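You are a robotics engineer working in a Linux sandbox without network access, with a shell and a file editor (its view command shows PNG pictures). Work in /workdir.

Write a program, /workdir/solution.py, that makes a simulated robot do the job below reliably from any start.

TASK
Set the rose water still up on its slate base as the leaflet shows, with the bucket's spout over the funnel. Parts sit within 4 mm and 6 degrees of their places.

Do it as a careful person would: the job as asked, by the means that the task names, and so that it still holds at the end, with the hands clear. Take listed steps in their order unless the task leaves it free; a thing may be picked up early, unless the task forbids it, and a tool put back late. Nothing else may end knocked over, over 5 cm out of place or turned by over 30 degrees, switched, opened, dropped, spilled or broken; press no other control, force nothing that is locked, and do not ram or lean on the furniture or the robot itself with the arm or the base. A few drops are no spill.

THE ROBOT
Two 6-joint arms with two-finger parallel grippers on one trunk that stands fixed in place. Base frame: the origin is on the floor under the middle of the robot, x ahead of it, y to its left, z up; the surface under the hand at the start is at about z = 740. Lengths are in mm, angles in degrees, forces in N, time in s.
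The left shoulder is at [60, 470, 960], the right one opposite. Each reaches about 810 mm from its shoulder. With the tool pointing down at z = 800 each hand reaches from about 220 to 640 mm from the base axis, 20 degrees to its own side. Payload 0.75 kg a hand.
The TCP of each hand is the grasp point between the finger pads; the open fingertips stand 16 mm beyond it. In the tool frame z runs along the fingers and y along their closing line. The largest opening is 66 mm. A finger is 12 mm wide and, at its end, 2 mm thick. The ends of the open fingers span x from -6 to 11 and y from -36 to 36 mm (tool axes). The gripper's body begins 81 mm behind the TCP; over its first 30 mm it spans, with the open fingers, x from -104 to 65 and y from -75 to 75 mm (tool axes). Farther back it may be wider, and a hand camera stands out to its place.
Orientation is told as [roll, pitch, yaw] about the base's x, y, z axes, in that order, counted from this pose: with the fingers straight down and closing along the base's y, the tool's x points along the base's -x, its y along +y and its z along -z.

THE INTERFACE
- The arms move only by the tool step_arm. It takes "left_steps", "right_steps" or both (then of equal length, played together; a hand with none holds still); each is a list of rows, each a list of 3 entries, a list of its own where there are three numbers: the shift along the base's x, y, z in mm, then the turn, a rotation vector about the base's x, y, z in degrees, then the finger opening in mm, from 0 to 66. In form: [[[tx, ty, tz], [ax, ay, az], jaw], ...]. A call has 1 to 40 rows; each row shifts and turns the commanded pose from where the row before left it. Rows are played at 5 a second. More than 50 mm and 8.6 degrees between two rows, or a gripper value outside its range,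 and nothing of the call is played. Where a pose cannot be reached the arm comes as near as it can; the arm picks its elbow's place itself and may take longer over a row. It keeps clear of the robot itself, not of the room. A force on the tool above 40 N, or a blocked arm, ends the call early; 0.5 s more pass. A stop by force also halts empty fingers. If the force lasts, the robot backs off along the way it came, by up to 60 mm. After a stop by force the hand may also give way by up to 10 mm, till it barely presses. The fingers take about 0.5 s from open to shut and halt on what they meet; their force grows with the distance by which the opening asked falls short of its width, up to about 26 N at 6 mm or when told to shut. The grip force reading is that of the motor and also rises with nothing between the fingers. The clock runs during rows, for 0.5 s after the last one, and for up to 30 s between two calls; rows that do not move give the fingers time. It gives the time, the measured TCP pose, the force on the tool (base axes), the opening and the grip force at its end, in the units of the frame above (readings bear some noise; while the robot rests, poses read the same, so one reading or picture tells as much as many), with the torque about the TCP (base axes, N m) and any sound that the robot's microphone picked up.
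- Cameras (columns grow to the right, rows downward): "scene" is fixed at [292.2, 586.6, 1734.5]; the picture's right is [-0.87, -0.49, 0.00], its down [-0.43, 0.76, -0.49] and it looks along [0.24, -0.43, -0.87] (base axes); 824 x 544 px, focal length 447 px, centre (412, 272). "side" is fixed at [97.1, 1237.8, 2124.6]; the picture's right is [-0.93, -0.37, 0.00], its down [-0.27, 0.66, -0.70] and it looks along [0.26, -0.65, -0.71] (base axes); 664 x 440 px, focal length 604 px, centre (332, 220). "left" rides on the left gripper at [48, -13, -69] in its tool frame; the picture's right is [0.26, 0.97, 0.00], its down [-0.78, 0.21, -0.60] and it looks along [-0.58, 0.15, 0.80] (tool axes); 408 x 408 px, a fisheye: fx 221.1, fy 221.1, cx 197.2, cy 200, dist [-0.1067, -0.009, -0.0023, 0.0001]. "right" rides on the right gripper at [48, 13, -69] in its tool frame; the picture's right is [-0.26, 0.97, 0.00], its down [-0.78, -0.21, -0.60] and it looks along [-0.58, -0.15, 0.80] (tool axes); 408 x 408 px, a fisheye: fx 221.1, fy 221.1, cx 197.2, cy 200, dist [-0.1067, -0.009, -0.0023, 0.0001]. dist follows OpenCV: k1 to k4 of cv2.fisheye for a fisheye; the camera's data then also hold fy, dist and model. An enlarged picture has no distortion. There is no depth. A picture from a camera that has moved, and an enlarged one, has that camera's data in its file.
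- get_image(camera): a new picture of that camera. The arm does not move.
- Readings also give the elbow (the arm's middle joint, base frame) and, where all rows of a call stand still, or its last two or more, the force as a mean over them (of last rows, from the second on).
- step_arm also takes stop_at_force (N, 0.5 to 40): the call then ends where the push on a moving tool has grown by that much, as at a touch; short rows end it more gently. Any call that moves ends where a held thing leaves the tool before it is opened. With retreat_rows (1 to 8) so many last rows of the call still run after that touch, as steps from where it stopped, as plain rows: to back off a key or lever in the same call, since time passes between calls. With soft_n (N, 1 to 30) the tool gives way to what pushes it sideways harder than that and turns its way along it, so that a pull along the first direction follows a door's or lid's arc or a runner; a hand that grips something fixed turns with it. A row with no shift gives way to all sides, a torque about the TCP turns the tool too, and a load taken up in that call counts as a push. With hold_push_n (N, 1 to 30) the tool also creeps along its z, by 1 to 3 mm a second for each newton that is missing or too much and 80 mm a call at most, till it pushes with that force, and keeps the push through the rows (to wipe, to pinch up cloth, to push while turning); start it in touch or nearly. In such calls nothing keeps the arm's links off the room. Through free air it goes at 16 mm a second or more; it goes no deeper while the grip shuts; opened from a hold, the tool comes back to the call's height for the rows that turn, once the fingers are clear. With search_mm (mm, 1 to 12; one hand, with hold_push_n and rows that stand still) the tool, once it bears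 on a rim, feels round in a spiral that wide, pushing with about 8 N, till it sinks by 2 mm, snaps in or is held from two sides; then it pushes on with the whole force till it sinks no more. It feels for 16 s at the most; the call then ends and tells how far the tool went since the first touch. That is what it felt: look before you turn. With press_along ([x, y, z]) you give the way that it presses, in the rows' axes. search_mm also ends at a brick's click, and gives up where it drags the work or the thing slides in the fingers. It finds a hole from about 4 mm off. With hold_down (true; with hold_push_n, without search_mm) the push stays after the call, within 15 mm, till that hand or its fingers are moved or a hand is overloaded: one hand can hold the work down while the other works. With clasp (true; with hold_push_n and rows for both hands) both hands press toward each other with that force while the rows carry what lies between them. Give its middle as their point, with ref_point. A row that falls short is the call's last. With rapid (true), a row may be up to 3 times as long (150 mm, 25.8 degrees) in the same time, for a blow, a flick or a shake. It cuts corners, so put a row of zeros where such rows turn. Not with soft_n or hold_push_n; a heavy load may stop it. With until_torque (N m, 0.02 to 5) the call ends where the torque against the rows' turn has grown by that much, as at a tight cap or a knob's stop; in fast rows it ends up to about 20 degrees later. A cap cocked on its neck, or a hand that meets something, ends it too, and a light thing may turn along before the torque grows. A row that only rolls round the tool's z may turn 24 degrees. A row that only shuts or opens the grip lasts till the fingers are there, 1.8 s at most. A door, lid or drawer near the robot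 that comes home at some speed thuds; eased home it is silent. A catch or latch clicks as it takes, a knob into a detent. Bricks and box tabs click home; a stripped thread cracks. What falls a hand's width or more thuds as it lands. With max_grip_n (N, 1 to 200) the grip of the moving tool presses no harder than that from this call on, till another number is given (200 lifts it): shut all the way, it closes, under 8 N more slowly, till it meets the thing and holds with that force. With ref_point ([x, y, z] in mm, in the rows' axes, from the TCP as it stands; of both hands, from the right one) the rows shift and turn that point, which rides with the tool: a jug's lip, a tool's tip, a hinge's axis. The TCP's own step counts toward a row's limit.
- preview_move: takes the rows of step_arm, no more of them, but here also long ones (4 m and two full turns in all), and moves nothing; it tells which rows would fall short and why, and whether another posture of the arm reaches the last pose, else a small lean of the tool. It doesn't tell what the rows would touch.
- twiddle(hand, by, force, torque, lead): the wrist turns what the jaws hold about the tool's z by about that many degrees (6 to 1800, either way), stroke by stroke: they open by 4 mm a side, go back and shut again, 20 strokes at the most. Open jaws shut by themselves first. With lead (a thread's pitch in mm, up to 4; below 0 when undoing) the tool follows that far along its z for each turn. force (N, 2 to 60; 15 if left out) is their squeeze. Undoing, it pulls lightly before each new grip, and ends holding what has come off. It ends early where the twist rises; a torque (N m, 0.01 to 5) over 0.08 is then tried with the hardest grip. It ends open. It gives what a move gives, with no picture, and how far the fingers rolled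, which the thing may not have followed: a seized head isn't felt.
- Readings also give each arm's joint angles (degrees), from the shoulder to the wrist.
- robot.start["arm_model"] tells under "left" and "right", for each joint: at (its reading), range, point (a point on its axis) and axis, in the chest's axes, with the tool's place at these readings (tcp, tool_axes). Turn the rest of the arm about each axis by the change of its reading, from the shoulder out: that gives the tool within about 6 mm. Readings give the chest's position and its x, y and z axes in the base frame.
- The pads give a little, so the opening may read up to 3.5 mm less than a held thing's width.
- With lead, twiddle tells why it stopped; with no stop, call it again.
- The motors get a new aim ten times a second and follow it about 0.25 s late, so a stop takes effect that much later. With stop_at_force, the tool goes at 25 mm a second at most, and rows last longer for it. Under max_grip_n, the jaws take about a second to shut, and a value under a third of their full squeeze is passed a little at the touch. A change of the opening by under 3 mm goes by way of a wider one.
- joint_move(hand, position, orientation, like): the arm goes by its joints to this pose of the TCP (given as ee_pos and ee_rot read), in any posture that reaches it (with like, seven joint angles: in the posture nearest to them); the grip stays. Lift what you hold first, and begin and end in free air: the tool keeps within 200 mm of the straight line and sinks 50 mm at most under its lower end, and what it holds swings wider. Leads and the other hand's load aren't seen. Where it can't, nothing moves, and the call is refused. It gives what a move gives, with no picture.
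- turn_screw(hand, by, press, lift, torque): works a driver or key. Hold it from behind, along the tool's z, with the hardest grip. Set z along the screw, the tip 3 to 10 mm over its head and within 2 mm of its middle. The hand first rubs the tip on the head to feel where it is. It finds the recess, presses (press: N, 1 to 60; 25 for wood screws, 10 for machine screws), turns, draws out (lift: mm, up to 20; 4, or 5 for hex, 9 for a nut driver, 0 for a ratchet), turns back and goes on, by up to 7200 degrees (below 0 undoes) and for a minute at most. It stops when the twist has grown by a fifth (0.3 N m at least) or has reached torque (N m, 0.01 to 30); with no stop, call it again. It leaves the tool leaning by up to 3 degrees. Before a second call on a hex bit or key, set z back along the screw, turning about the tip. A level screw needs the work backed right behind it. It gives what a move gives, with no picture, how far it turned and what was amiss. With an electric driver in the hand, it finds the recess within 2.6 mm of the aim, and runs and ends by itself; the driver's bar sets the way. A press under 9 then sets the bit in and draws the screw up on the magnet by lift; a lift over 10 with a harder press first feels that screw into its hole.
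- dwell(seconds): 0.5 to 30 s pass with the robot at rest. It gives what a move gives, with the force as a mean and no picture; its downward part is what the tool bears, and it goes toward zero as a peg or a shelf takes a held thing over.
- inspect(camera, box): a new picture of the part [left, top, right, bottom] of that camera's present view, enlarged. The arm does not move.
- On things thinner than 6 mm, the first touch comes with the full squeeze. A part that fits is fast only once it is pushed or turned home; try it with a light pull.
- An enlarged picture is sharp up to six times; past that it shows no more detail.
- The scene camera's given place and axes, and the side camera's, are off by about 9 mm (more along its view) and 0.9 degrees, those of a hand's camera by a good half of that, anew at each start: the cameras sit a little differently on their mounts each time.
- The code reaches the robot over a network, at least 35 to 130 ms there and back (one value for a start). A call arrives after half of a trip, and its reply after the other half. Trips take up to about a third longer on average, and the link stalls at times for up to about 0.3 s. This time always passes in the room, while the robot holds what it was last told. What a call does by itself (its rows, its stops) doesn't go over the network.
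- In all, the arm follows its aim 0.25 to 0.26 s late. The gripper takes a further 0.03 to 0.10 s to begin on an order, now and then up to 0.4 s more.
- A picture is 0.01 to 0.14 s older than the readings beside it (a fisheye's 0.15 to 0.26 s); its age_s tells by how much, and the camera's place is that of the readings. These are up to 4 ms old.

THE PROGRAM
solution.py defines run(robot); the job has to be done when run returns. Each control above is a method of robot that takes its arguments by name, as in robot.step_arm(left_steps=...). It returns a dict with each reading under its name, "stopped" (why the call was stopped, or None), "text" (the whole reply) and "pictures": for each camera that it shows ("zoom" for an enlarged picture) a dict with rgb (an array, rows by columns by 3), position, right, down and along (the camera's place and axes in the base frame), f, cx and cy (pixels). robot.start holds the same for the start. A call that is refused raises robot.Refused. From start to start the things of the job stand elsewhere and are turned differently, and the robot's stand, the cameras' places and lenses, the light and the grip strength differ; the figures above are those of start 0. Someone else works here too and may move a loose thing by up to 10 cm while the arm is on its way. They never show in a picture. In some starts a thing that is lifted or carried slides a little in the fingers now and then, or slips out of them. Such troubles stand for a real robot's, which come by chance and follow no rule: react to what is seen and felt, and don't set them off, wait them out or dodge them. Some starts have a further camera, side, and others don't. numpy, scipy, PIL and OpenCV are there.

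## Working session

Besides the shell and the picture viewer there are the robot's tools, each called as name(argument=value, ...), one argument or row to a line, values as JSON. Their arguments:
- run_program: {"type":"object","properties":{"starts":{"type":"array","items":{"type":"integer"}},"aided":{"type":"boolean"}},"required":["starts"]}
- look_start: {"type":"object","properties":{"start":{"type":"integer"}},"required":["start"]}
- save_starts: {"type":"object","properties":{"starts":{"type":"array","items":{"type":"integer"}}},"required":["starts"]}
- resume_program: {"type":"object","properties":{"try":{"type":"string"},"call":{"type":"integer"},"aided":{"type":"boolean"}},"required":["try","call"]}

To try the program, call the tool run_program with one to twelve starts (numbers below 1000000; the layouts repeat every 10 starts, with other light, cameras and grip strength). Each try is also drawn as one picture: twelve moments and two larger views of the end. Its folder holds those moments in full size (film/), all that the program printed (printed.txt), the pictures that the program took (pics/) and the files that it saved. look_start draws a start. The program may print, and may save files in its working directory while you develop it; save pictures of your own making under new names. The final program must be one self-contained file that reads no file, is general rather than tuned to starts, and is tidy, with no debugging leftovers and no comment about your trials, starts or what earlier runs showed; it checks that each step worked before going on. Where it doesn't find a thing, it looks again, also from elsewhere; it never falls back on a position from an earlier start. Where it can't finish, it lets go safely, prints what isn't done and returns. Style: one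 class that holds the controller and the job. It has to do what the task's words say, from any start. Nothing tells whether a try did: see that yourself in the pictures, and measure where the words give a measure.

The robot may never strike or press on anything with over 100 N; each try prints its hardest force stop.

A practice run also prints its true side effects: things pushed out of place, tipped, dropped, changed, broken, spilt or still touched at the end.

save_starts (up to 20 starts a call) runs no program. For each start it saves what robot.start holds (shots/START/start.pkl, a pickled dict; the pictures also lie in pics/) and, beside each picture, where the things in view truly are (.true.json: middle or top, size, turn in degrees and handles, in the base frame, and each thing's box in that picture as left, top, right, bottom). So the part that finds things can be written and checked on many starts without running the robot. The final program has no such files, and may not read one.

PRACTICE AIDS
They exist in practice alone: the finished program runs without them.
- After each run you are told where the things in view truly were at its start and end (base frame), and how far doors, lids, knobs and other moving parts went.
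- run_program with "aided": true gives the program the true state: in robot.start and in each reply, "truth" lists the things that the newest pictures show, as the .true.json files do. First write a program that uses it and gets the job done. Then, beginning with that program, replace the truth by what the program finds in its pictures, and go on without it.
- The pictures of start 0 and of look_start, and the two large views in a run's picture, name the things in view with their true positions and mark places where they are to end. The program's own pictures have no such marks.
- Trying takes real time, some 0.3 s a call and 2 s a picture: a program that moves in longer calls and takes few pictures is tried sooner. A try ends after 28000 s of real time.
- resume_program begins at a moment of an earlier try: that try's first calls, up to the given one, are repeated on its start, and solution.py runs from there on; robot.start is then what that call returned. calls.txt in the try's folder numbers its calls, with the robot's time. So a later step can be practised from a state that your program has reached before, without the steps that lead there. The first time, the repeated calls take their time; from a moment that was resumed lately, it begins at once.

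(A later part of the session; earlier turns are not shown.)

run_program(
  starts=[155,161,165,166,167,168,169,170,172,173,174,175],
)

```text
start 155: the program ran to its end; ended at 929 s after 560 calls; force stops 0; side effects: none; picture: runs/027_start155/film.png
truly, at the start (base frame, mm): slate still base middle [450.0, -104.0, 757.0], turned 4.0 degrees; spirit burner middle [343.0, 241.0, 761.0], turned 29.0 degrees; brass wick holder middle [351.0, 362.0, 748.0], turned -68.0 degrees; black pot stand middle [560.0, 151.0, 777.0], turned -65.0 degrees; copper pot middle [425.0, 130.0, 788.0], turned -90.0 degrees; sieve plate middle [477.0, 277.0, 762.0], turned 0.0 degrees; copper column middle [415.0, 427.0, 776.0], turned 115.0 degrees; rose petal basket middle [369.0, 20.0, 769.0], turned -63.0 degrees; onion dome middle [517.0, 34.0, 771.0], turned -6.0 degrees; rose water bottle middle [523.0, -502.0, 795.0], turned 60.0 degrees; drip funnel middle [624.0, -633.0, 761.0], turned 39.0 degrees; wooden pillar middle [370.0, -642.0, 808.0], turned 123.0 degrees; cooling bucket middle [338.0, -424.0, 790.0], turned 54.0 degrees; cooling coil middle [472.0, -245.0, 786.0], turned 121.0 degrees; arched steam pipe middle [329.0, -243.0, 764.0], turned -39.0 degrees; boiler parts board middle [440.0, 195.0, 748.0], turned -90.0 degrees
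truly, at the end (base frame, mm): slate still base middle [450.0, -104.0, 757.0], turned 3.0 degrees; spirit burner middle [358.0, -110.0, 770.0], turned 35.0 degrees; brass wick holder middle [358.0, -110.0, 784.0], turned 96.0 degrees; black pot stand middle [358.0, -110.0, 786.0], turned -95.0 degrees; copper pot middle [357.0, -110.0, 841.0], turned -102.0 degrees; sieve plate middle [357.0, -110.0, 877.0], turned 87.0 degrees; copper column middle [358.0, -109.0, 904.0], turned -170.0 degrees; rose petal basket middle [359.0, -109.0, 923.0], turned -63.0 degrees; onion dome middle [359.0, -109.0, 959.0], turned -7.0 degrees; rose water bottle middle [550.0, -97.0, 804.0], turned 99.0 degrees; drip funnel middle [550.0, -98.0, 851.0], turned 88.0 degrees; wooden pillar middle [478.0, -102.0, 826.0], turned -159.0 degrees; cooling bucket middle [500.0, -101.0, 924.0], turned 3.0 degrees; cooling coil middle [478.0, -102.0, 943.0], turned 120.0 degrees; arched steam pipe middle [418.0, -106.0, 1002.0], turned 3.0 degrees; cooler parts board middle [440.0, -435.0, 752.0], turned -90.0 degrees
survey 239s cpu 59 ['bucket [ -3.1 -44.1   0.5] t0/0']
the left arm stopped in row 12 (left hand): the held thing left the tool; the commanded pose is now the measured one
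the left arm stopped in row 16 (left hand): the held thing left the tool; the commanded pose is now the measured one
The still is set up.
end 909s cpu 147 calls 560 seated 14

start 161: the program ran to its end; ended at 909 s after 506 calls; force stops 0; side effects: none; picture: runs/027_start161/film.png
truly, at the start (base frame, mm): slate still base middle [653.0, -107.0, 757.0], turned -6.0 degrees; spirit burner middle [505.0, 17.0, 752.0], turned 65.0 degrees; brass wick holder middle [355.0, 283.0, 762.0], turned 48.0 degrees; black pot stand middle [362.0, 435.0, 768.0], turned 126.0 degrees; copper pot middle [388.0, 2.0, 779.0], turned -19.0 degrees; sieve plate middle [453.0, 230.0, 762.0], turned -90.0 degrees; copper column middle [498.0, 460.0, 766.0], turned -1.0 degrees; rose petal basket middle [622.0, 62.0, 769.0], turned -111.0 degrees; onion dome middle [690.0, 349.0, 764.0], turned 112.0 degrees; rose water bottle middle [410.0, -359.0, 795.0], turned 128.0 degrees; drip funnel middle [703.0, -313.0, 761.0], turned 69.0 degrees; wooden pillar middle [772.0, -396.0, 808.0], turned -139.0 degrees; cooling bucket middle [522.0, -327.0, 790.0], turned -21.0 degrees; cooling coil middle [317.0, -374.0, 786.0], turned 104.0 degrees; arched steam pipe middle [417.0, -492.0, 768.0], turned 129.0 degrees; boiler parts board middle [490.0, 245.0, 748.0], turned -90.0 degrees
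truly, at the end (base frame, mm): slate still base middle [653.0, -107.0, 757.0], turned -6.0 degrees; spirit burner middle [563.0, -98.0, 770.0], turned 35.0 degrees; brass wick holder middle [563.0, -98.0, 784.0], turned -20.0 degrees; black pot stand middle [562.0, -99.0, 786.0], turned -37.0 degrees; copper pot middle [563.0, -99.0, 841.0], turned -33.0 degrees; sieve plate middle [563.0, -99.0, 877.0], turned 164.0 degrees; copper column middle [563.0, -99.0, 904.0], turned -173.0 degrees; rose petal basket middle [562.0, -100.0, 923.0], turned -129.0 degrees; onion dome middle [562.0, -100.0, 959.0], turned 88.0 degrees; rose water bottle middle [754.0, -117.0, 804.0], turned -124.0 degrees; drip funnel middle [754.0, -117.0, 851.0], turned 122.0 degrees; wooden pillar middle [682.0, -110.0, 826.0], turned -56.0 degrees; cooling bucket middle [704.0, -113.0, 924.0], turned -6.0 degrees; cooling coil middle [682.0, -111.0, 943.0], turned 24.0 degrees; arched steam pipe middle [622.0, -105.0, 1002.0], turned -6.0 degrees
survey 110s cpu 17 []
The still is set up.
end 834s cpu 98 calls 506 seated 14

start 165: the program ran to its end; ended at 791 s after 490 calls; force stops 0; side effects: none; picture: runs/027_start165/film.png
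truly, at the start (base frame, mm): slate still base middle [450.0, -104.0, 757.0], turned 4.0 degrees; spirit burner middle [343.0, 241.0, 761.0], turned 29.0 degrees; brass wick holder middle [351.0, 362.0, 748.0], turned -68.0 degrees; black pot stand middle [560.0, 151.0, 777.0], turned -65.0 degrees; copper pot middle [425.0, 130.0, 788.0], turned -90.0 degrees; sieve plate middle [477.0, 277.0, 762.0], turned 0.0 degrees; copper column middle [415.0, 427.0, 776.0], turned 115.0 degrees; rose petal basket middle [369.0, 20.0, 769.0], turned -63.0 degrees; onion dome middle [517.0, 34.0, 771.0], turned -6.0 degrees; rose water bottle middle [523.0, -502.0, 795.0], turned 60.0 degrees; drip funnel middle [624.0, -633.0, 761.0], turned 39.0 degrees; wooden pillar middle [370.0, -642.0, 808.0], turned 123.0 degrees; cooling bucket middle [338.0, -424.0, 790.0], turned 54.0 degrees; cooling coil middle [472.0, -245.0, 786.0], turned 121.0 degrees; arched steam pipe middle [329.0, -243.0, 764.0], turned -39.0 degrees; cooler parts board middle [440.0, -435.0, 752.0], turned -90.0 degrees
truly, at the end (base frame, mm): slate still base middle [450.0, -104.0, 757.0], turned 4.0 degrees; spirit burner middle [358.0, -109.0, 770.0], turned 142.0 degrees; brass wick holder middle [358.0, -109.0, 784.0], turned 96.0 degrees; black pot stand middle [359.0, -110.0, 786.0], turned -87.0 degrees; copper pot middle [359.0, -110.0, 841.0], turned -120.0 degrees; sieve plate middle [358.0, -111.0, 877.0], turned 88.0 degrees; copper column middle [359.0, -111.0, 904.0], turned -172.0 degrees; rose petal basket middle [360.0, -111.0, 923.0], turned -66.0 degrees; onion dome middle [359.0, -111.0, 959.0], turned -48.0 degrees; rose water bottle middle [550.0, -97.0, 804.0], turned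 109.0 degrees; drip funnel middle [550.0, -98.0, 851.0], turned 89.0 degrees; wooden pillar middle [478.0, -102.0, 826.0], turned -165.0 degrees; cooling bucket middle [501.0, -100.0, 924.0], turned 4.0 degrees; cooling coil middle [478.0, -101.0, 943.0], turned 149.0 degrees; arched steam pipe middle [419.0, -105.0, 1002.0], turned 5.0 degrees; boiler parts board middle [440.0, 195.0, 748.0], turned -90.0 degrees
survey 123s cpu 20 ['bucket [-23.6 -40.9   0.6] t0/0', 'pipe [ -7.3 -10.8 -14.6] t102/0']
the pipe is not where it was
The still is set up.
end 774s cpu 98 calls 490 seated 14

start 166: the program ran to its end; ended at 966 s after 578 calls; force stops 0; side effects: none; picture: runs/027_start166/film.png
truly, at the start (base frame, mm): slate still base middle [583.0, -78.0, 757.0], turned 173.0 degrees; spirit burner middle [555.0, 208.0, 761.0], turned 158.0 degrees; brass wick holder middle [310.0, 66.0, 753.0], turned 124.0 degrees; black pot stand middle [479.0, 487.0, 768.0], turned 60.0 degrees; copper pot middle [524.0, 353.0, 788.0], turned -73.0 degrees; sieve plate middle [307.0, 482.0, 753.0], turned 29.0 degrees; copper column middle [503.0, 52.0, 776.0], turned -11.0 degrees; rose petal basket middle [329.0, 335.0, 778.0], turned 13.0 degrees; onion dome middle [580.0, 61.0, 771.0], turned -3.0 degrees; rose water bottle middle [333.0, -113.0, 786.0], turned -47.0 degrees; drip funnel middle [306.0, -458.0, 753.0], turned 108.0 degrees; wooden pillar middle [637.0, -265.0, 808.0], turned -57.0 degrees; cooling bucket middle [443.0, -217.0, 790.0], turned -2.0 degrees; cooling coil middle [665.0, -375.0, 786.0], turned 80.0 degrees; arched steam pipe middle [318.0, -317.0, 768.0], turned -37.0 degrees; boiler parts board middle [440.0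, 295.0, 748.0], turned -90.0 degrees
truly, at the end (base frame, mm): slate still base middle [583.0, -78.0, 757.0], turned 173.0 degrees; spirit burner middle [675.0, -89.0, 770.0], turned 69.0 degrees; brass wick holder middle [675.0, -89.0, 784.0], turned 39.0 degrees; black pot stand middle [675.0, -89.0, 786.0], turned -36.0 degrees; copper pot middle [675.0, -89.0, 841.0], turned -121.0 degrees; sieve plate middle [675.0, -89.0, 877.0], turned -105.0 degrees; copper column middle [674.0, -89.0, 904.0], turned -19.0 degrees; rose petal basket middle [675.0, -89.0, 923.0], turned -22.0 degrees; onion dome middle [674.0, -89.0, 959.0], turned -15.0 degrees; rose water bottle middle [484.0, -65.0, 804.0], turned -53.0 degrees; drip funnel middle [484.0, -65.0, 851.0], turned -12.0 degrees; wooden pillar middle [555.0, -74.0, 826.0], turned -32.0 degrees; cooling bucket middle [532.0, -71.0, 924.0], turned 173.0 degrees; cooling coil middle [555.0, -74.0, 943.0], turned 135.0 degrees; arched steam pipe middle [614.0, -82.0, 1002.0], turned 173.0 degrees; boiler parts board middle [440.0, 295.0, 748.0], turned -90.0 degrees
survey 119s cpu 20 []
The still is set up.
end 857s cpu 115 calls 578 seated 14

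start 167: the program ran to its end; ended at 682 s after 449 calls; force stops 0; side effects: none; picture: runs/027_start167/film.png
truly, at the start (base frame, mm): slate still base middle [488.0, -5.0, 757.0], turned -13.0 degrees; spirit burner middle [467.0, 375.0, 761.0], turned -5.0 degrees; brass wick holder middle [495.0, 449.0, 753.0], turned -69.0 degrees; black pot stand middle [593.0, 282.0, 777.0], turned 71.0 degrees; copper pot middle [443.0, 167.0, 788.0], turned -177.0 degrees; sieve plate middle [536.0, 151.0, 762.0], turned -137.0 degrees; copper column middle [615.0, 170.0, 785.0], turned 100.0 degrees; rose petal basket middle [518.0, 301.0, 778.0], turned -87.0 degrees; onion dome middle [621.0, 479.0, 771.0], turned -113.0 degrees; rose water bottle middle [316.0, -286.0, 786.0], turned -86.0 degrees; drip funnel middle [368.0, -160.0, 761.0], turned -83.0 degrees; wooden pillar middle [692.0, -174.0, 808.0], turned -167.0 degrees; cooling bucket middle [606.0, -435.0, 790.0], turned -169.0 degrees; cooling coil middle [490.0, -165.0, 786.0], turned 118.0 degrees; arched steam pipe middle [420.0, -275.0, 768.0], turned 98.0 degrees; boiler parts board middle [489.0, 276.0, 748.0], turned -94.0 degrees
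truly, at the end (base frame, mm): slate still base middle [488.0, -5.0, 757.0], turned -13.0 degrees; spirit burner middle [399.0, 15.0, 770.0], turned -49.0 degrees; brass wick holder middle [399.0, 16.0, 784.0], turned -112.0 degrees; black pot stand middle [399.0, 15.0, 786.0], turned 32.0 degrees; copper pot middle [399.0, 15.0, 841.0], turned 163.0 degrees; sieve plate middle [399.0, 14.0, 877.0], turned -157.0 degrees; copper column middle [399.0, 15.0, 904.0], turned 72.0 degrees; rose petal basket middle [399.0, 14.0, 923.0], turned -124.0 degrees; onion dome middle [399.0, 16.0, 959.0], turned -174.0 degrees; rose water bottle middle [586.0, -27.0, 804.0], turned 118.0 degrees; drip funnel middle [587.0, -27.0, 851.0], turned 16.0 degrees; wooden pillar middle [516.0, -11.0, 826.0], turned -130.0 degrees; cooling bucket middle [538.0, -16.0, 924.0], turned -13.0 degrees; cooling coil middle [516.0, -10.0, 943.0], turned 39.0 degrees; arched steam pipe middle [457.0, 3.0, 1002.0], turned -13.0 degrees
survey 124s cpu 20 []
The still is set up.
end 696s cpu 89 calls 449 seated 14

start 168: the program ran to its end; ended at 992 s after 610 calls; force stops 0; side effects: none; picture: runs/027_start168/film.png
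truly, at the start (base frame, mm): slate still base middle [641.0, 129.0, 757.0], turned -1.0 degrees; spirit burner middle [358.0, 401.0, 761.0], turned -105.0 degrees; brass wick holder middle [671.0, 393.0, 753.0], turned 1.0 degrees; black pot stand middle [328.0, 523.0, 774.0], turned -117.0 degrees; copper pot middle [318.0, 292.0, 782.0], turned 0.0 degrees; sieve plate middle [392.0, 189.0, 753.0], turned 133.0 degrees; copper column middle [476.0, 417.0, 785.0], turned -18.0 degrees; rose petal basket middle [490.0, 266.0, 769.0], turned -169.0 degrees; onion dome middle [464.0, 576.0, 780.0], turned -156.0 degrees; rose water bottle middle [478.0, -393.0, 786.0], turned -13.0 degrees; drip funnel middle [501.0, -271.0, 770.0], turned -156.0 degrees; wooden pillar middle [702.0, -389.0, 808.0], turned 33.0 degrees; cooling bucket middle [616.0, -105.0, 790.0], turned 51.0 degrees; cooling coil middle [634.0, 10.0, 786.0], turned -145.0 degrees; arched steam pipe middle [411.0, -133.0, 773.0], turned -23.0 degrees; cooler parts board middle [473.0, -174.0, 752.0], turned -90.0 degrees
truly, at the end (base frame, mm): slate still base middle [641.0, 129.0, 757.0], turned -1.0 degrees; spirit burner middle [549.0, 130.0, 770.0], turned -81.0 degrees; brass wick holder middle [549.0, 130.0, 784.0], turned -25.0 degrees; black pot stand middle [550.0, 130.0, 786.0], turned -70.0 degrees; copper pot middle [550.0, 130.0, 841.0], turned -162.0 degrees; sieve plate middle [550.0, 130.0, 877.0], turned 141.0 degrees; copper column middle [550.0, 129.0, 904.0], turned -54.0 degrees; rose petal basket middle [550.0, 129.0, 923.0], turned -146.0 degrees; onion dome middle [550.0, 129.0, 959.0], turned -66.0 degrees; rose water bottle middle [741.0, 127.0, 804.0], turned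 -13.0 degrees; drip funnel middle [741.0, 127.0, 851.0], turned -26.0 degrees; wooden pillar middle [669.0, 128.0, 826.0], turned -20.0 degrees; cooling bucket middle [691.0, 126.0, 924.0], turned -6.0 degrees; cooling coil middle [669.0, 128.0, 944.0], turned -144.0 degrees; arched steam pipe middle [609.0, 128.0, 1002.0], turned -1.0 degrees
survey 101s cpu 17 []
The still is set up.
end 936s cpu 127 calls 610 seated 14

start 169: the program ran to its end; ended at 655 s after 543 calls; force stops 0; side effects: none; picture: runs/027_start169/film.png
truly, at the start (base frame, mm): slate still base middle [460.0, -20.0, 757.0], turned -90.0 degrees; spirit burner middle [299.0, 0.0, 752.0], turned -125.0 degrees; brass wick holder middle [289.0, 480.0, 753.0], turned 126.0 degrees; black pot stand middle [355.0, 416.0, 777.0], turned -115.0 degrees; copper pot middle [626.0, -25.0, 779.0], turned -74.0 degrees; sieve plate middle [519.0, 433.0, 759.0], turned 156.0 degrees; copper column middle [590.0, 113.0, 776.0], turned -42.0 degrees; rose petal basket middle [534.0, 271.0, 778.0], turned -40.0 degrees; onion dome middle [341.0, 98.0, 771.0], turned 73.0 degrees; rose water bottle middle [638.0, -128.0, 786.0], turned 100.0 degrees; drip funnel middle [291.0, -484.0, 761.0], turned 19.0 degrees; wooden pillar middle [427.0, -514.0, 808.0], turned -14.0 degrees; cooling bucket middle [546.0, -295.0, 790.0], turned 73.0 degrees; cooling coil middle [331.0, -125.0, 786.0], turned -10.0 degrees; arched steam pipe middle [330.0, -335.0, 768.0], turned 19.0 degrees; cooler parts board middle [440.0, -335.0, 752.0], turned -90.0 degrees
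truly, at the end (base frame, mm): slate still base middle [460.0, -20.0, 757.0], turned -90.0 degrees; spirit burner middle [460.0, 72.0, 770.0], turned -103.0 degrees; brass wick holder middle [461.0, 72.0, 784.0], turned 78.0 degrees; black pot stand middle [460.0, 72.0, 786.0], turned -149.0 degrees; copper pot middle [461.0, 72.0, 841.0], turned -51.0 degrees; sieve plate middle [461.0, 72.0, 877.0], turned 95.0 degrees; copper column middle [461.0, 72.0, 904.0], turned -39.0 degrees; rose petal basket middle [460.0, 71.0, 923.0], turned -57.0 degrees; onion dome middle [461.0, 71.0, 959.0], turned 85.0 degrees; rose water bottle middle [461.0, -120.0, 804.0], turned 118.0 degrees; drip funnel middle [291.0, -484.0, 761.0], turned 19.0 degrees; wooden pillar middle [427.0, -514.0, 808.0], turned -14.0 degrees; cooling bucket middle [546.0, -295.0, 790.0], turned 73.0 degrees; cooling coil middle [331.0, -125.0, 786.0], turned -10.0 degrees; arched steam pipe middle [330.0, -335.0, 768.0], turned 19.0 degrees; boiler parts board middle [440.0, 295.0, 748.0], turned -90.0 degrees
survey 109s cpu 16 ['funnel [ 321.4 1133.4   -6. ] t57/0']
the funnel is not where it was
the funnel is not where it was
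the funnel is not where it was
the funnel is not where it was
the funnel is not where it was
the funnel is not where it was
the funnel is not where it was
the funnel is not where it was
the funnel is not where it was
Not in place: funnel, pillar, bucket, coil, pipe
end 698s cpu 97 calls 543 seated 9

start 170: the program ran to its end; ended at 657 s after 452 calls; force stops 0; side effects: none; picture: runs/027_start170/film.png
truly, at the start (base frame, mm): slate still base middle [510.0, -20.0, 757.0], turned -90.0 degrees; spirit burner middle [366.0, 314.0, 761.0], turned 114.0 degrees; brass wick holder middle [391.0, 88.0, 753.0], turned 150.0 degrees; black pot stand middle [506.0, 487.0, 768.0], turned 179.0 degrees; copper pot middle [527.0, 209.0, 788.0], turned -71.0 degrees; sieve plate middle [625.0, 261.0, 760.0], turned -4.0 degrees; copper column middle [446.0, 367.0, 785.0], turned -76.0 degrees; rose petal basket middle [604.0, 353.0, 778.0], turned 134.0 degrees; onion dome middle [635.0, 62.0, 771.0], turned -4.0 degrees; rose water bottle middle [579.0, -359.0, 795.0], turned 155.0 degrees; drip funnel middle [618.0, -244.0, 770.0], turned -120.0 degrees; wooden pillar middle [616.0, -510.0, 808.0], turned -138.0 degrees; cooling bucket middle [498.0, -234.0, 790.0], turned 25.0 degrees; cooling coil middle [678.0, -70.0, 786.0], turned 141.0 degrees; arched steam pipe middle [472.0, -403.0, 773.0], turned 102.0 degrees; cooler parts board middle [490.0, -335.0, 752.0], turned -90.0 degrees
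truly, at the end (base frame, mm): slate still base middle [510.0, -20.0, 757.0], turned -90.0 degrees; spirit burner middle [510.0, 71.0, 770.0], turned 129.0 degrees; brass wick holder middle [510.0, 71.0, 784.0], turned 161.0 degrees; black pot stand middle [511.0, 72.0, 786.0], turned 143.0 degrees; copper pot middle [511.0, 72.0, 841.0], turned -83.0 degrees; sieve plate middle [512.0, 72.0, 877.0], turned -26.0 degrees; copper column middle [511.0, 72.0, 904.0], turned -93.0 degrees; rose petal basket middle [512.0, 72.0, 923.0], turned 105.0 degrees; onion dome middle [512.0, 72.0, 959.0], turned 30.0 degrees; rose water bottle middle [510.0, -119.0, 804.0], turned -178.0 degrees; drip funnel middle [510.0, -119.0, 851.0], turned -99.0 degrees; wooden pillar middle [510.0, -48.0, 826.0], turned -97.0 degrees; cooling bucket middle [510.0, -71.0, 924.0], turned -90.0 degrees; cooling coil middle [510.0, -47.0, 943.0], turned 145.0 degrees; arched steam pipe middle [511.0, 12.0, 1002.0], turned -91.0 degrees
survey 106s cpu 18 []
The still is set up.
end 699s cpu 93 calls 452 seated 14

start 172: the program ran to its end; ended at 908 s after 530 calls; force stops 0; side effects: none; picture: runs/027_start172/film.png
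truly, at the start (base frame, mm): slate still base middle [537.0, -17.0, 757.0], turned 85.0 degrees; spirit burner middle [355.0, -149.0, 752.0], turned 59.0 degrees; brass wick holder middle [607.0, 277.0, 753.0], turned -34.0 degrees; black pot stand middle [284.0, 412.0, 773.0], turned 30.0 degrees; copper pot middle [425.0, 230.0, 788.0], turned -90.0 degrees; sieve plate middle [306.0, 120.0, 753.0], turned -49.0 degrees; copper column middle [581.0, 459.0, 776.0], turned 148.0 degrees; rose petal basket middle [379.0, 436.0, 774.0], turned -164.0 degrees; onion dome middle [639.0, 208.0, 769.0], turned -76.0 degrees; rose water bottle middle [433.0, -340.0, 795.0], turned 12.0 degrees; drip funnel middle [304.0, -291.0, 770.0], turned -115.0 degrees; wooden pillar middle [579.0, -393.0, 817.0], turned 150.0 degrees; cooling bucket middle [313.0, -529.0, 764.0], turned -172.0 degrees; cooling coil middle [567.0, -511.0, 786.0], turned 112.0 degrees; arched steam pipe middle [367.0, -2.0, 764.0], turned -144.0 degrees; cooler parts board middle [444.0, -323.0, 752.0], turned -90.0 degrees
truly, at the end (base frame, mm): slate still base middle [537.0, -17.0, 757.0], turned 85.0 degrees; spirit burner middle [528.0, -108.0, 770.0], turned 52.0 degrees; brass wick holder middle [528.0, -109.0, 784.0], turned -115.0 degrees; black pot stand middle [528.0, -109.0, 786.0], turned 146.0 degrees; copper pot middle [528.0, -109.0, 841.0], turned -19.0 degrees; sieve plate middle [528.0, -108.0, 877.0], turned -91.0 degrees; copper column middle [528.0, -109.0, 904.0], turned 152.0 degrees; rose petal basket middle [528.0, -109.0, 923.0], turned 28.0 degrees; onion dome middle [529.0, -109.0, 959.0], turned -67.0 degrees; rose water bottle middle [546.0, 82.0, 804.0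], turned -66.0 degrees; drip funnel middle [546.0, 81.0, 851.0], turned 141.0 degrees; wooden pillar middle [540.0, 11.0, 826.0], turned 56.0 degrees; cooling bucket middle [542.0, 34.0, 924.0], turned 84.0 degrees; cooling coil middle [540.0, 11.0, 943.0], turned -87.0 degrees; arched steam pipe middle [534.0, -49.0, 1002.0], turned -95.0 degrees
survey 135s cpu 26 []
the funnel cannot be put in as it lies in the hand
The still is set up.
end 848s cpu 102 calls 530 seated 14

start 173: the program ran to its end; ended at 735 s after 479 calls; force stops 0; side effects: none; picture: runs/027_start173/film.png
truly, at the start (base frame, mm): slate still base middle [513.0, -120.0, 757.0], turned -89.0 degrees; spirit burner middle [399.0, -165.0, 752.0], turned 167.0 degrees; brass wick holder middle [432.0, 212.0, 762.0], turned -114.0 degrees; black pot stand middle [400.0, 340.0, 775.0], turned -112.0 degrees; copper pot middle [451.0, 108.0, 788.0], turned -94.0 degrees; sieve plate middle [382.0, -42.0, 753.0], turned -56.0 degrees; copper column middle [547.0, 419.0, 766.0], turned 177.0 degrees; rose petal basket middle [584.0, 156.0, 778.0], turned 80.0 degrees; onion dome middle [492.0, 208.0, 780.0], turned -5.0 degrees; rose water bottle middle [743.0, -533.0, 786.0], turned 180.0 degrees; drip funnel middle [354.0, -346.0, 770.0], turned -73.0 degrees; wooden pillar middle [593.0, -629.0, 764.0], turned -7.0 degrees; cooling bucket middle [419.0, -542.0, 792.0], turned 141.0 degrees; cooling coil middle [374.0, -243.0, 786.0], turned 157.0 degrees; arched steam pipe middle [733.0, -263.0, 764.0], turned -130.0 degrees; boiler parts board middle [501.0, 203.0, 748.0], turned -91.0 degrees
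truly, at the end (base frame, mm): slate still base middle [513.0, -120.0, 757.0], turned -89.0 degrees; spirit burner middle [512.0, -28.0, 770.0], turned 159.0 degrees; brass wick holder middle [512.0, -28.0, 784.0], turned 175.0 degrees; black pot stand middle [512.0, -28.0, 786.0], turned 84.0 degrees; copper pot middle [512.0, -28.0, 841.0], turned -108.0 degrees; sieve plate middle [512.0, -29.0, 877.0], turned -43.0 degrees; copper column middle [512.0, -28.0, 904.0], turned 1.0 degrees; rose petal basket middle [512.0, -28.0, 923.0], turned 7.0 degrees; onion dome middle [512.0, -28.0, 959.0], turned -120.0 degrees; rose water bottle middle [516.0, -221.0, 804.0], turned -138.0 degrees; drip funnel middle [516.0, -221.0, 851.0], turned -68.0 degrees; wooden pillar middle [514.0, -148.0, 826.0], turned -22.0 degrees; cooling bucket middle [515.0, -171.0, 924.0], turned -89.0 degrees; cooling coil middle [515.0, -148.0, 943.0], turned -61.0 degrees; arched steam pipe middle [514.0, -88.0, 1002.0], turned -88.0 degrees
survey 105s cpu 17 ['funnel [ 3.8 -9.5  0.8] t9/0']
The still is set up.
end 764s cpu 96 calls 479 seated 14

start 174: the program ran to its end; ended at 312 s after 154 calls; force stops 0; side effects: none; picture: runs/027_start174/film.png
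truly, at the start (base frame, mm): slate still base middle [510.0, -70.0, 757.0], turned -90.0 degrees; spirit burner middle [663.0, -89.0, 752.0], turned -23.0 degrees; brass wick holder middle [428.0, 112.0, 753.0], turned -100.0 degrees; black pot stand middle [331.0, 305.0, 774.0], turned -36.0 degrees; copper pot middle [504.0, 261.0, 788.0], turned 27.0 degrees; sieve plate middle [383.0, 60.0, 753.0], turned -9.0 degrees; copper column middle [493.0, 365.0, 785.0], turned 81.0 degrees; rose petal basket middle [375.0, 459.0, 769.0], turned -95.0 degrees; onion dome middle [617.0, 267.0, 780.0], turned -41.0 degrees; rose water bottle middle [453.0, -265.0, 795.0], turned -62.0 degrees; drip funnel middle [471.0, -381.0, 770.0], turned -116.0 degrees; wooden pillar middle [624.0, -596.0, 764.0], turned -1.0 degrees; cooling bucket middle [712.0, -288.0, 764.0], turned 70.0 degrees; cooling coil middle [349.0, -34.0, 786.0], turned 91.0 degrees; arched steam pipe middle [406.0, -108.0, 764.0], turned -98.0 degrees; cooler parts board middle [490.0, -385.0, 752.0], turned -90.0 degrees
truly, at the end (base frame, mm): slate still base middle [510.0, -70.0, 757.0], turned -90.0 degrees; spirit burner middle [702.0, -38.0, 752.0], turned -22.0 degrees; brass wick holder middle [428.0, 112.0, 753.0], turned -100.0 degrees; black pot stand middle [331.0, 305.0, 774.0], turned -36.0 degrees; copper pot middle [504.0, 261.0, 788.0], turned 27.0 degrees; sieve plate middle [383.0, 60.0, 753.0], turned -9.0 degrees; copper column middle [493.0, 365.0, 785.0], turned 81.0 degrees; rose petal basket middle [375.0, 459.0, 769.0], turned -95.0 degrees; onion dome middle [617.0, 267.0, 780.0], turned -41.0 degrees; rose water bottle middle [453.0, -265.0, 795.0], turned -62.0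 degrees; drip funnel middle [471.0, -381.0, 770.0], turned -116.0 degrees; wooden pillar middle [624.0, -596.0, 764.0], turned -1.0 degrees; cooling bucket middle [712.0, -288.0, 764.0], turned 70.0 degrees; cooling coil middle [349.0, -34.0, 786.0], turned 91.0 degrees; arched steam pipe middle [406.0, -108.0, 764.0], turned -98.0 degrees; cooler parts board middle [490.0, -385.0, 752.0], turned -90.0 degrees
survey 132s cpu 22 []
the burner is not where it was
no grip takes the burner to its place
no grip takes the burner to its place
no grip takes the burner to its place
no grip takes the burner to its place
no grip takes the burner to its place
no grip takes the burner to its place
no grip takes the burner to its place
no grip takes the burner to its place
Not in place: burner, wick holder, stand, pot, sieve, column, basket, dome, bottle, funnel, pillar, bucket, coil, pipe
end 317s cpu 56 calls 154 seated 0

start 175: the program ran to its end; ended at 679 s after 435 calls; force stops 0; side effects: none; picture: runs/027_start175/film.png
truly, at the start (base frame, mm): slate still base middle [450.0, -104.0, 757.0], turned 4.0 degrees; spirit burner middle [343.0, 241.0, 761.0], turned 29.0 degrees; brass wick holder middle [351.0, 362.0, 748.0], turned -68.0 degrees; black pot stand middle [560.0, 151.0, 777.0], turned -65.0 degrees; copper pot middle [425.0, 130.0, 788.0], turned -90.0 degrees; sieve plate middle [477.0, 277.0, 762.0], turned 0.0 degrees; copper column middle [415.0, 427.0, 776.0], turned 115.0 degrees; rose petal basket middle [369.0, 20.0, 769.0], turned -63.0 degrees; onion dome middle [517.0, 34.0, 771.0], turned -6.0 degrees; rose water bottle middle [523.0, -502.0, 795.0], turned 60.0 degrees; drip funnel middle [624.0, -633.0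, 761.0], turned 39.0 degrees; wooden pillar middle [370.0, -642.0, 808.0], turned 123.0 degrees; cooling bucket middle [338.0, -424.0, 790.0], turned 54.0 degrees; cooling coil middle [472.0, -245.0, 786.0], turned 121.0 degrees; arched steam pipe middle [329.0, -243.0, 764.0], turned -39.0 degrees; boiler parts board middle [440.0, 195.0, 748.0], turned -90.0 degrees
truly, at the end (base frame, mm): slate still base middle [450.0, -104.0, 757.0], turned 4.0 degrees; spirit burner middle [358.0, -109.0, 770.0], turned 147.0 degrees; brass wick holder middle [358.0, -110.0, 784.0], turned 91.0 degrees; black pot stand middle [359.0, -110.0, 786.0], turned -102.0 degrees; copper pot middle [359.0, -110.0, 841.0], turned -109.0 degrees; sieve plate middle [359.0, -110.0, 877.0], turned 95.0 degrees; copper column middle [360.0, -110.0, 904.0], turned -158.0 degrees; rose petal basket middle [360.0, -109.0, 923.0], turned -70.0 degrees; onion dome middle [360.0, -110.0, 959.0], turned -46.0 degrees; rose water bottle middle [550.0, -97.0, 804.0], turned 97.0 degrees; drip funnel middle [550.0, -97.0, 851.0], turned 80.0 degrees; wooden pillar middle [478.0, -102.0, 826.0], turned -172.0 degrees; cooling bucket middle [501.0, -101.0, 924.0], turned 3.0 degrees; cooling coil middle [479.0, -102.0, 943.0], turned 110.0 degrees; arched steam pipe middle [419.0, -106.0, 1002.0], turned 4.0 degrees; boiler parts board middle [440.0, 195.0, 748.0], turned -90.0 degrees
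survey 96s cpu 16 []
The still is set up.
end 695s cpu 79 calls 435 seated 14
```

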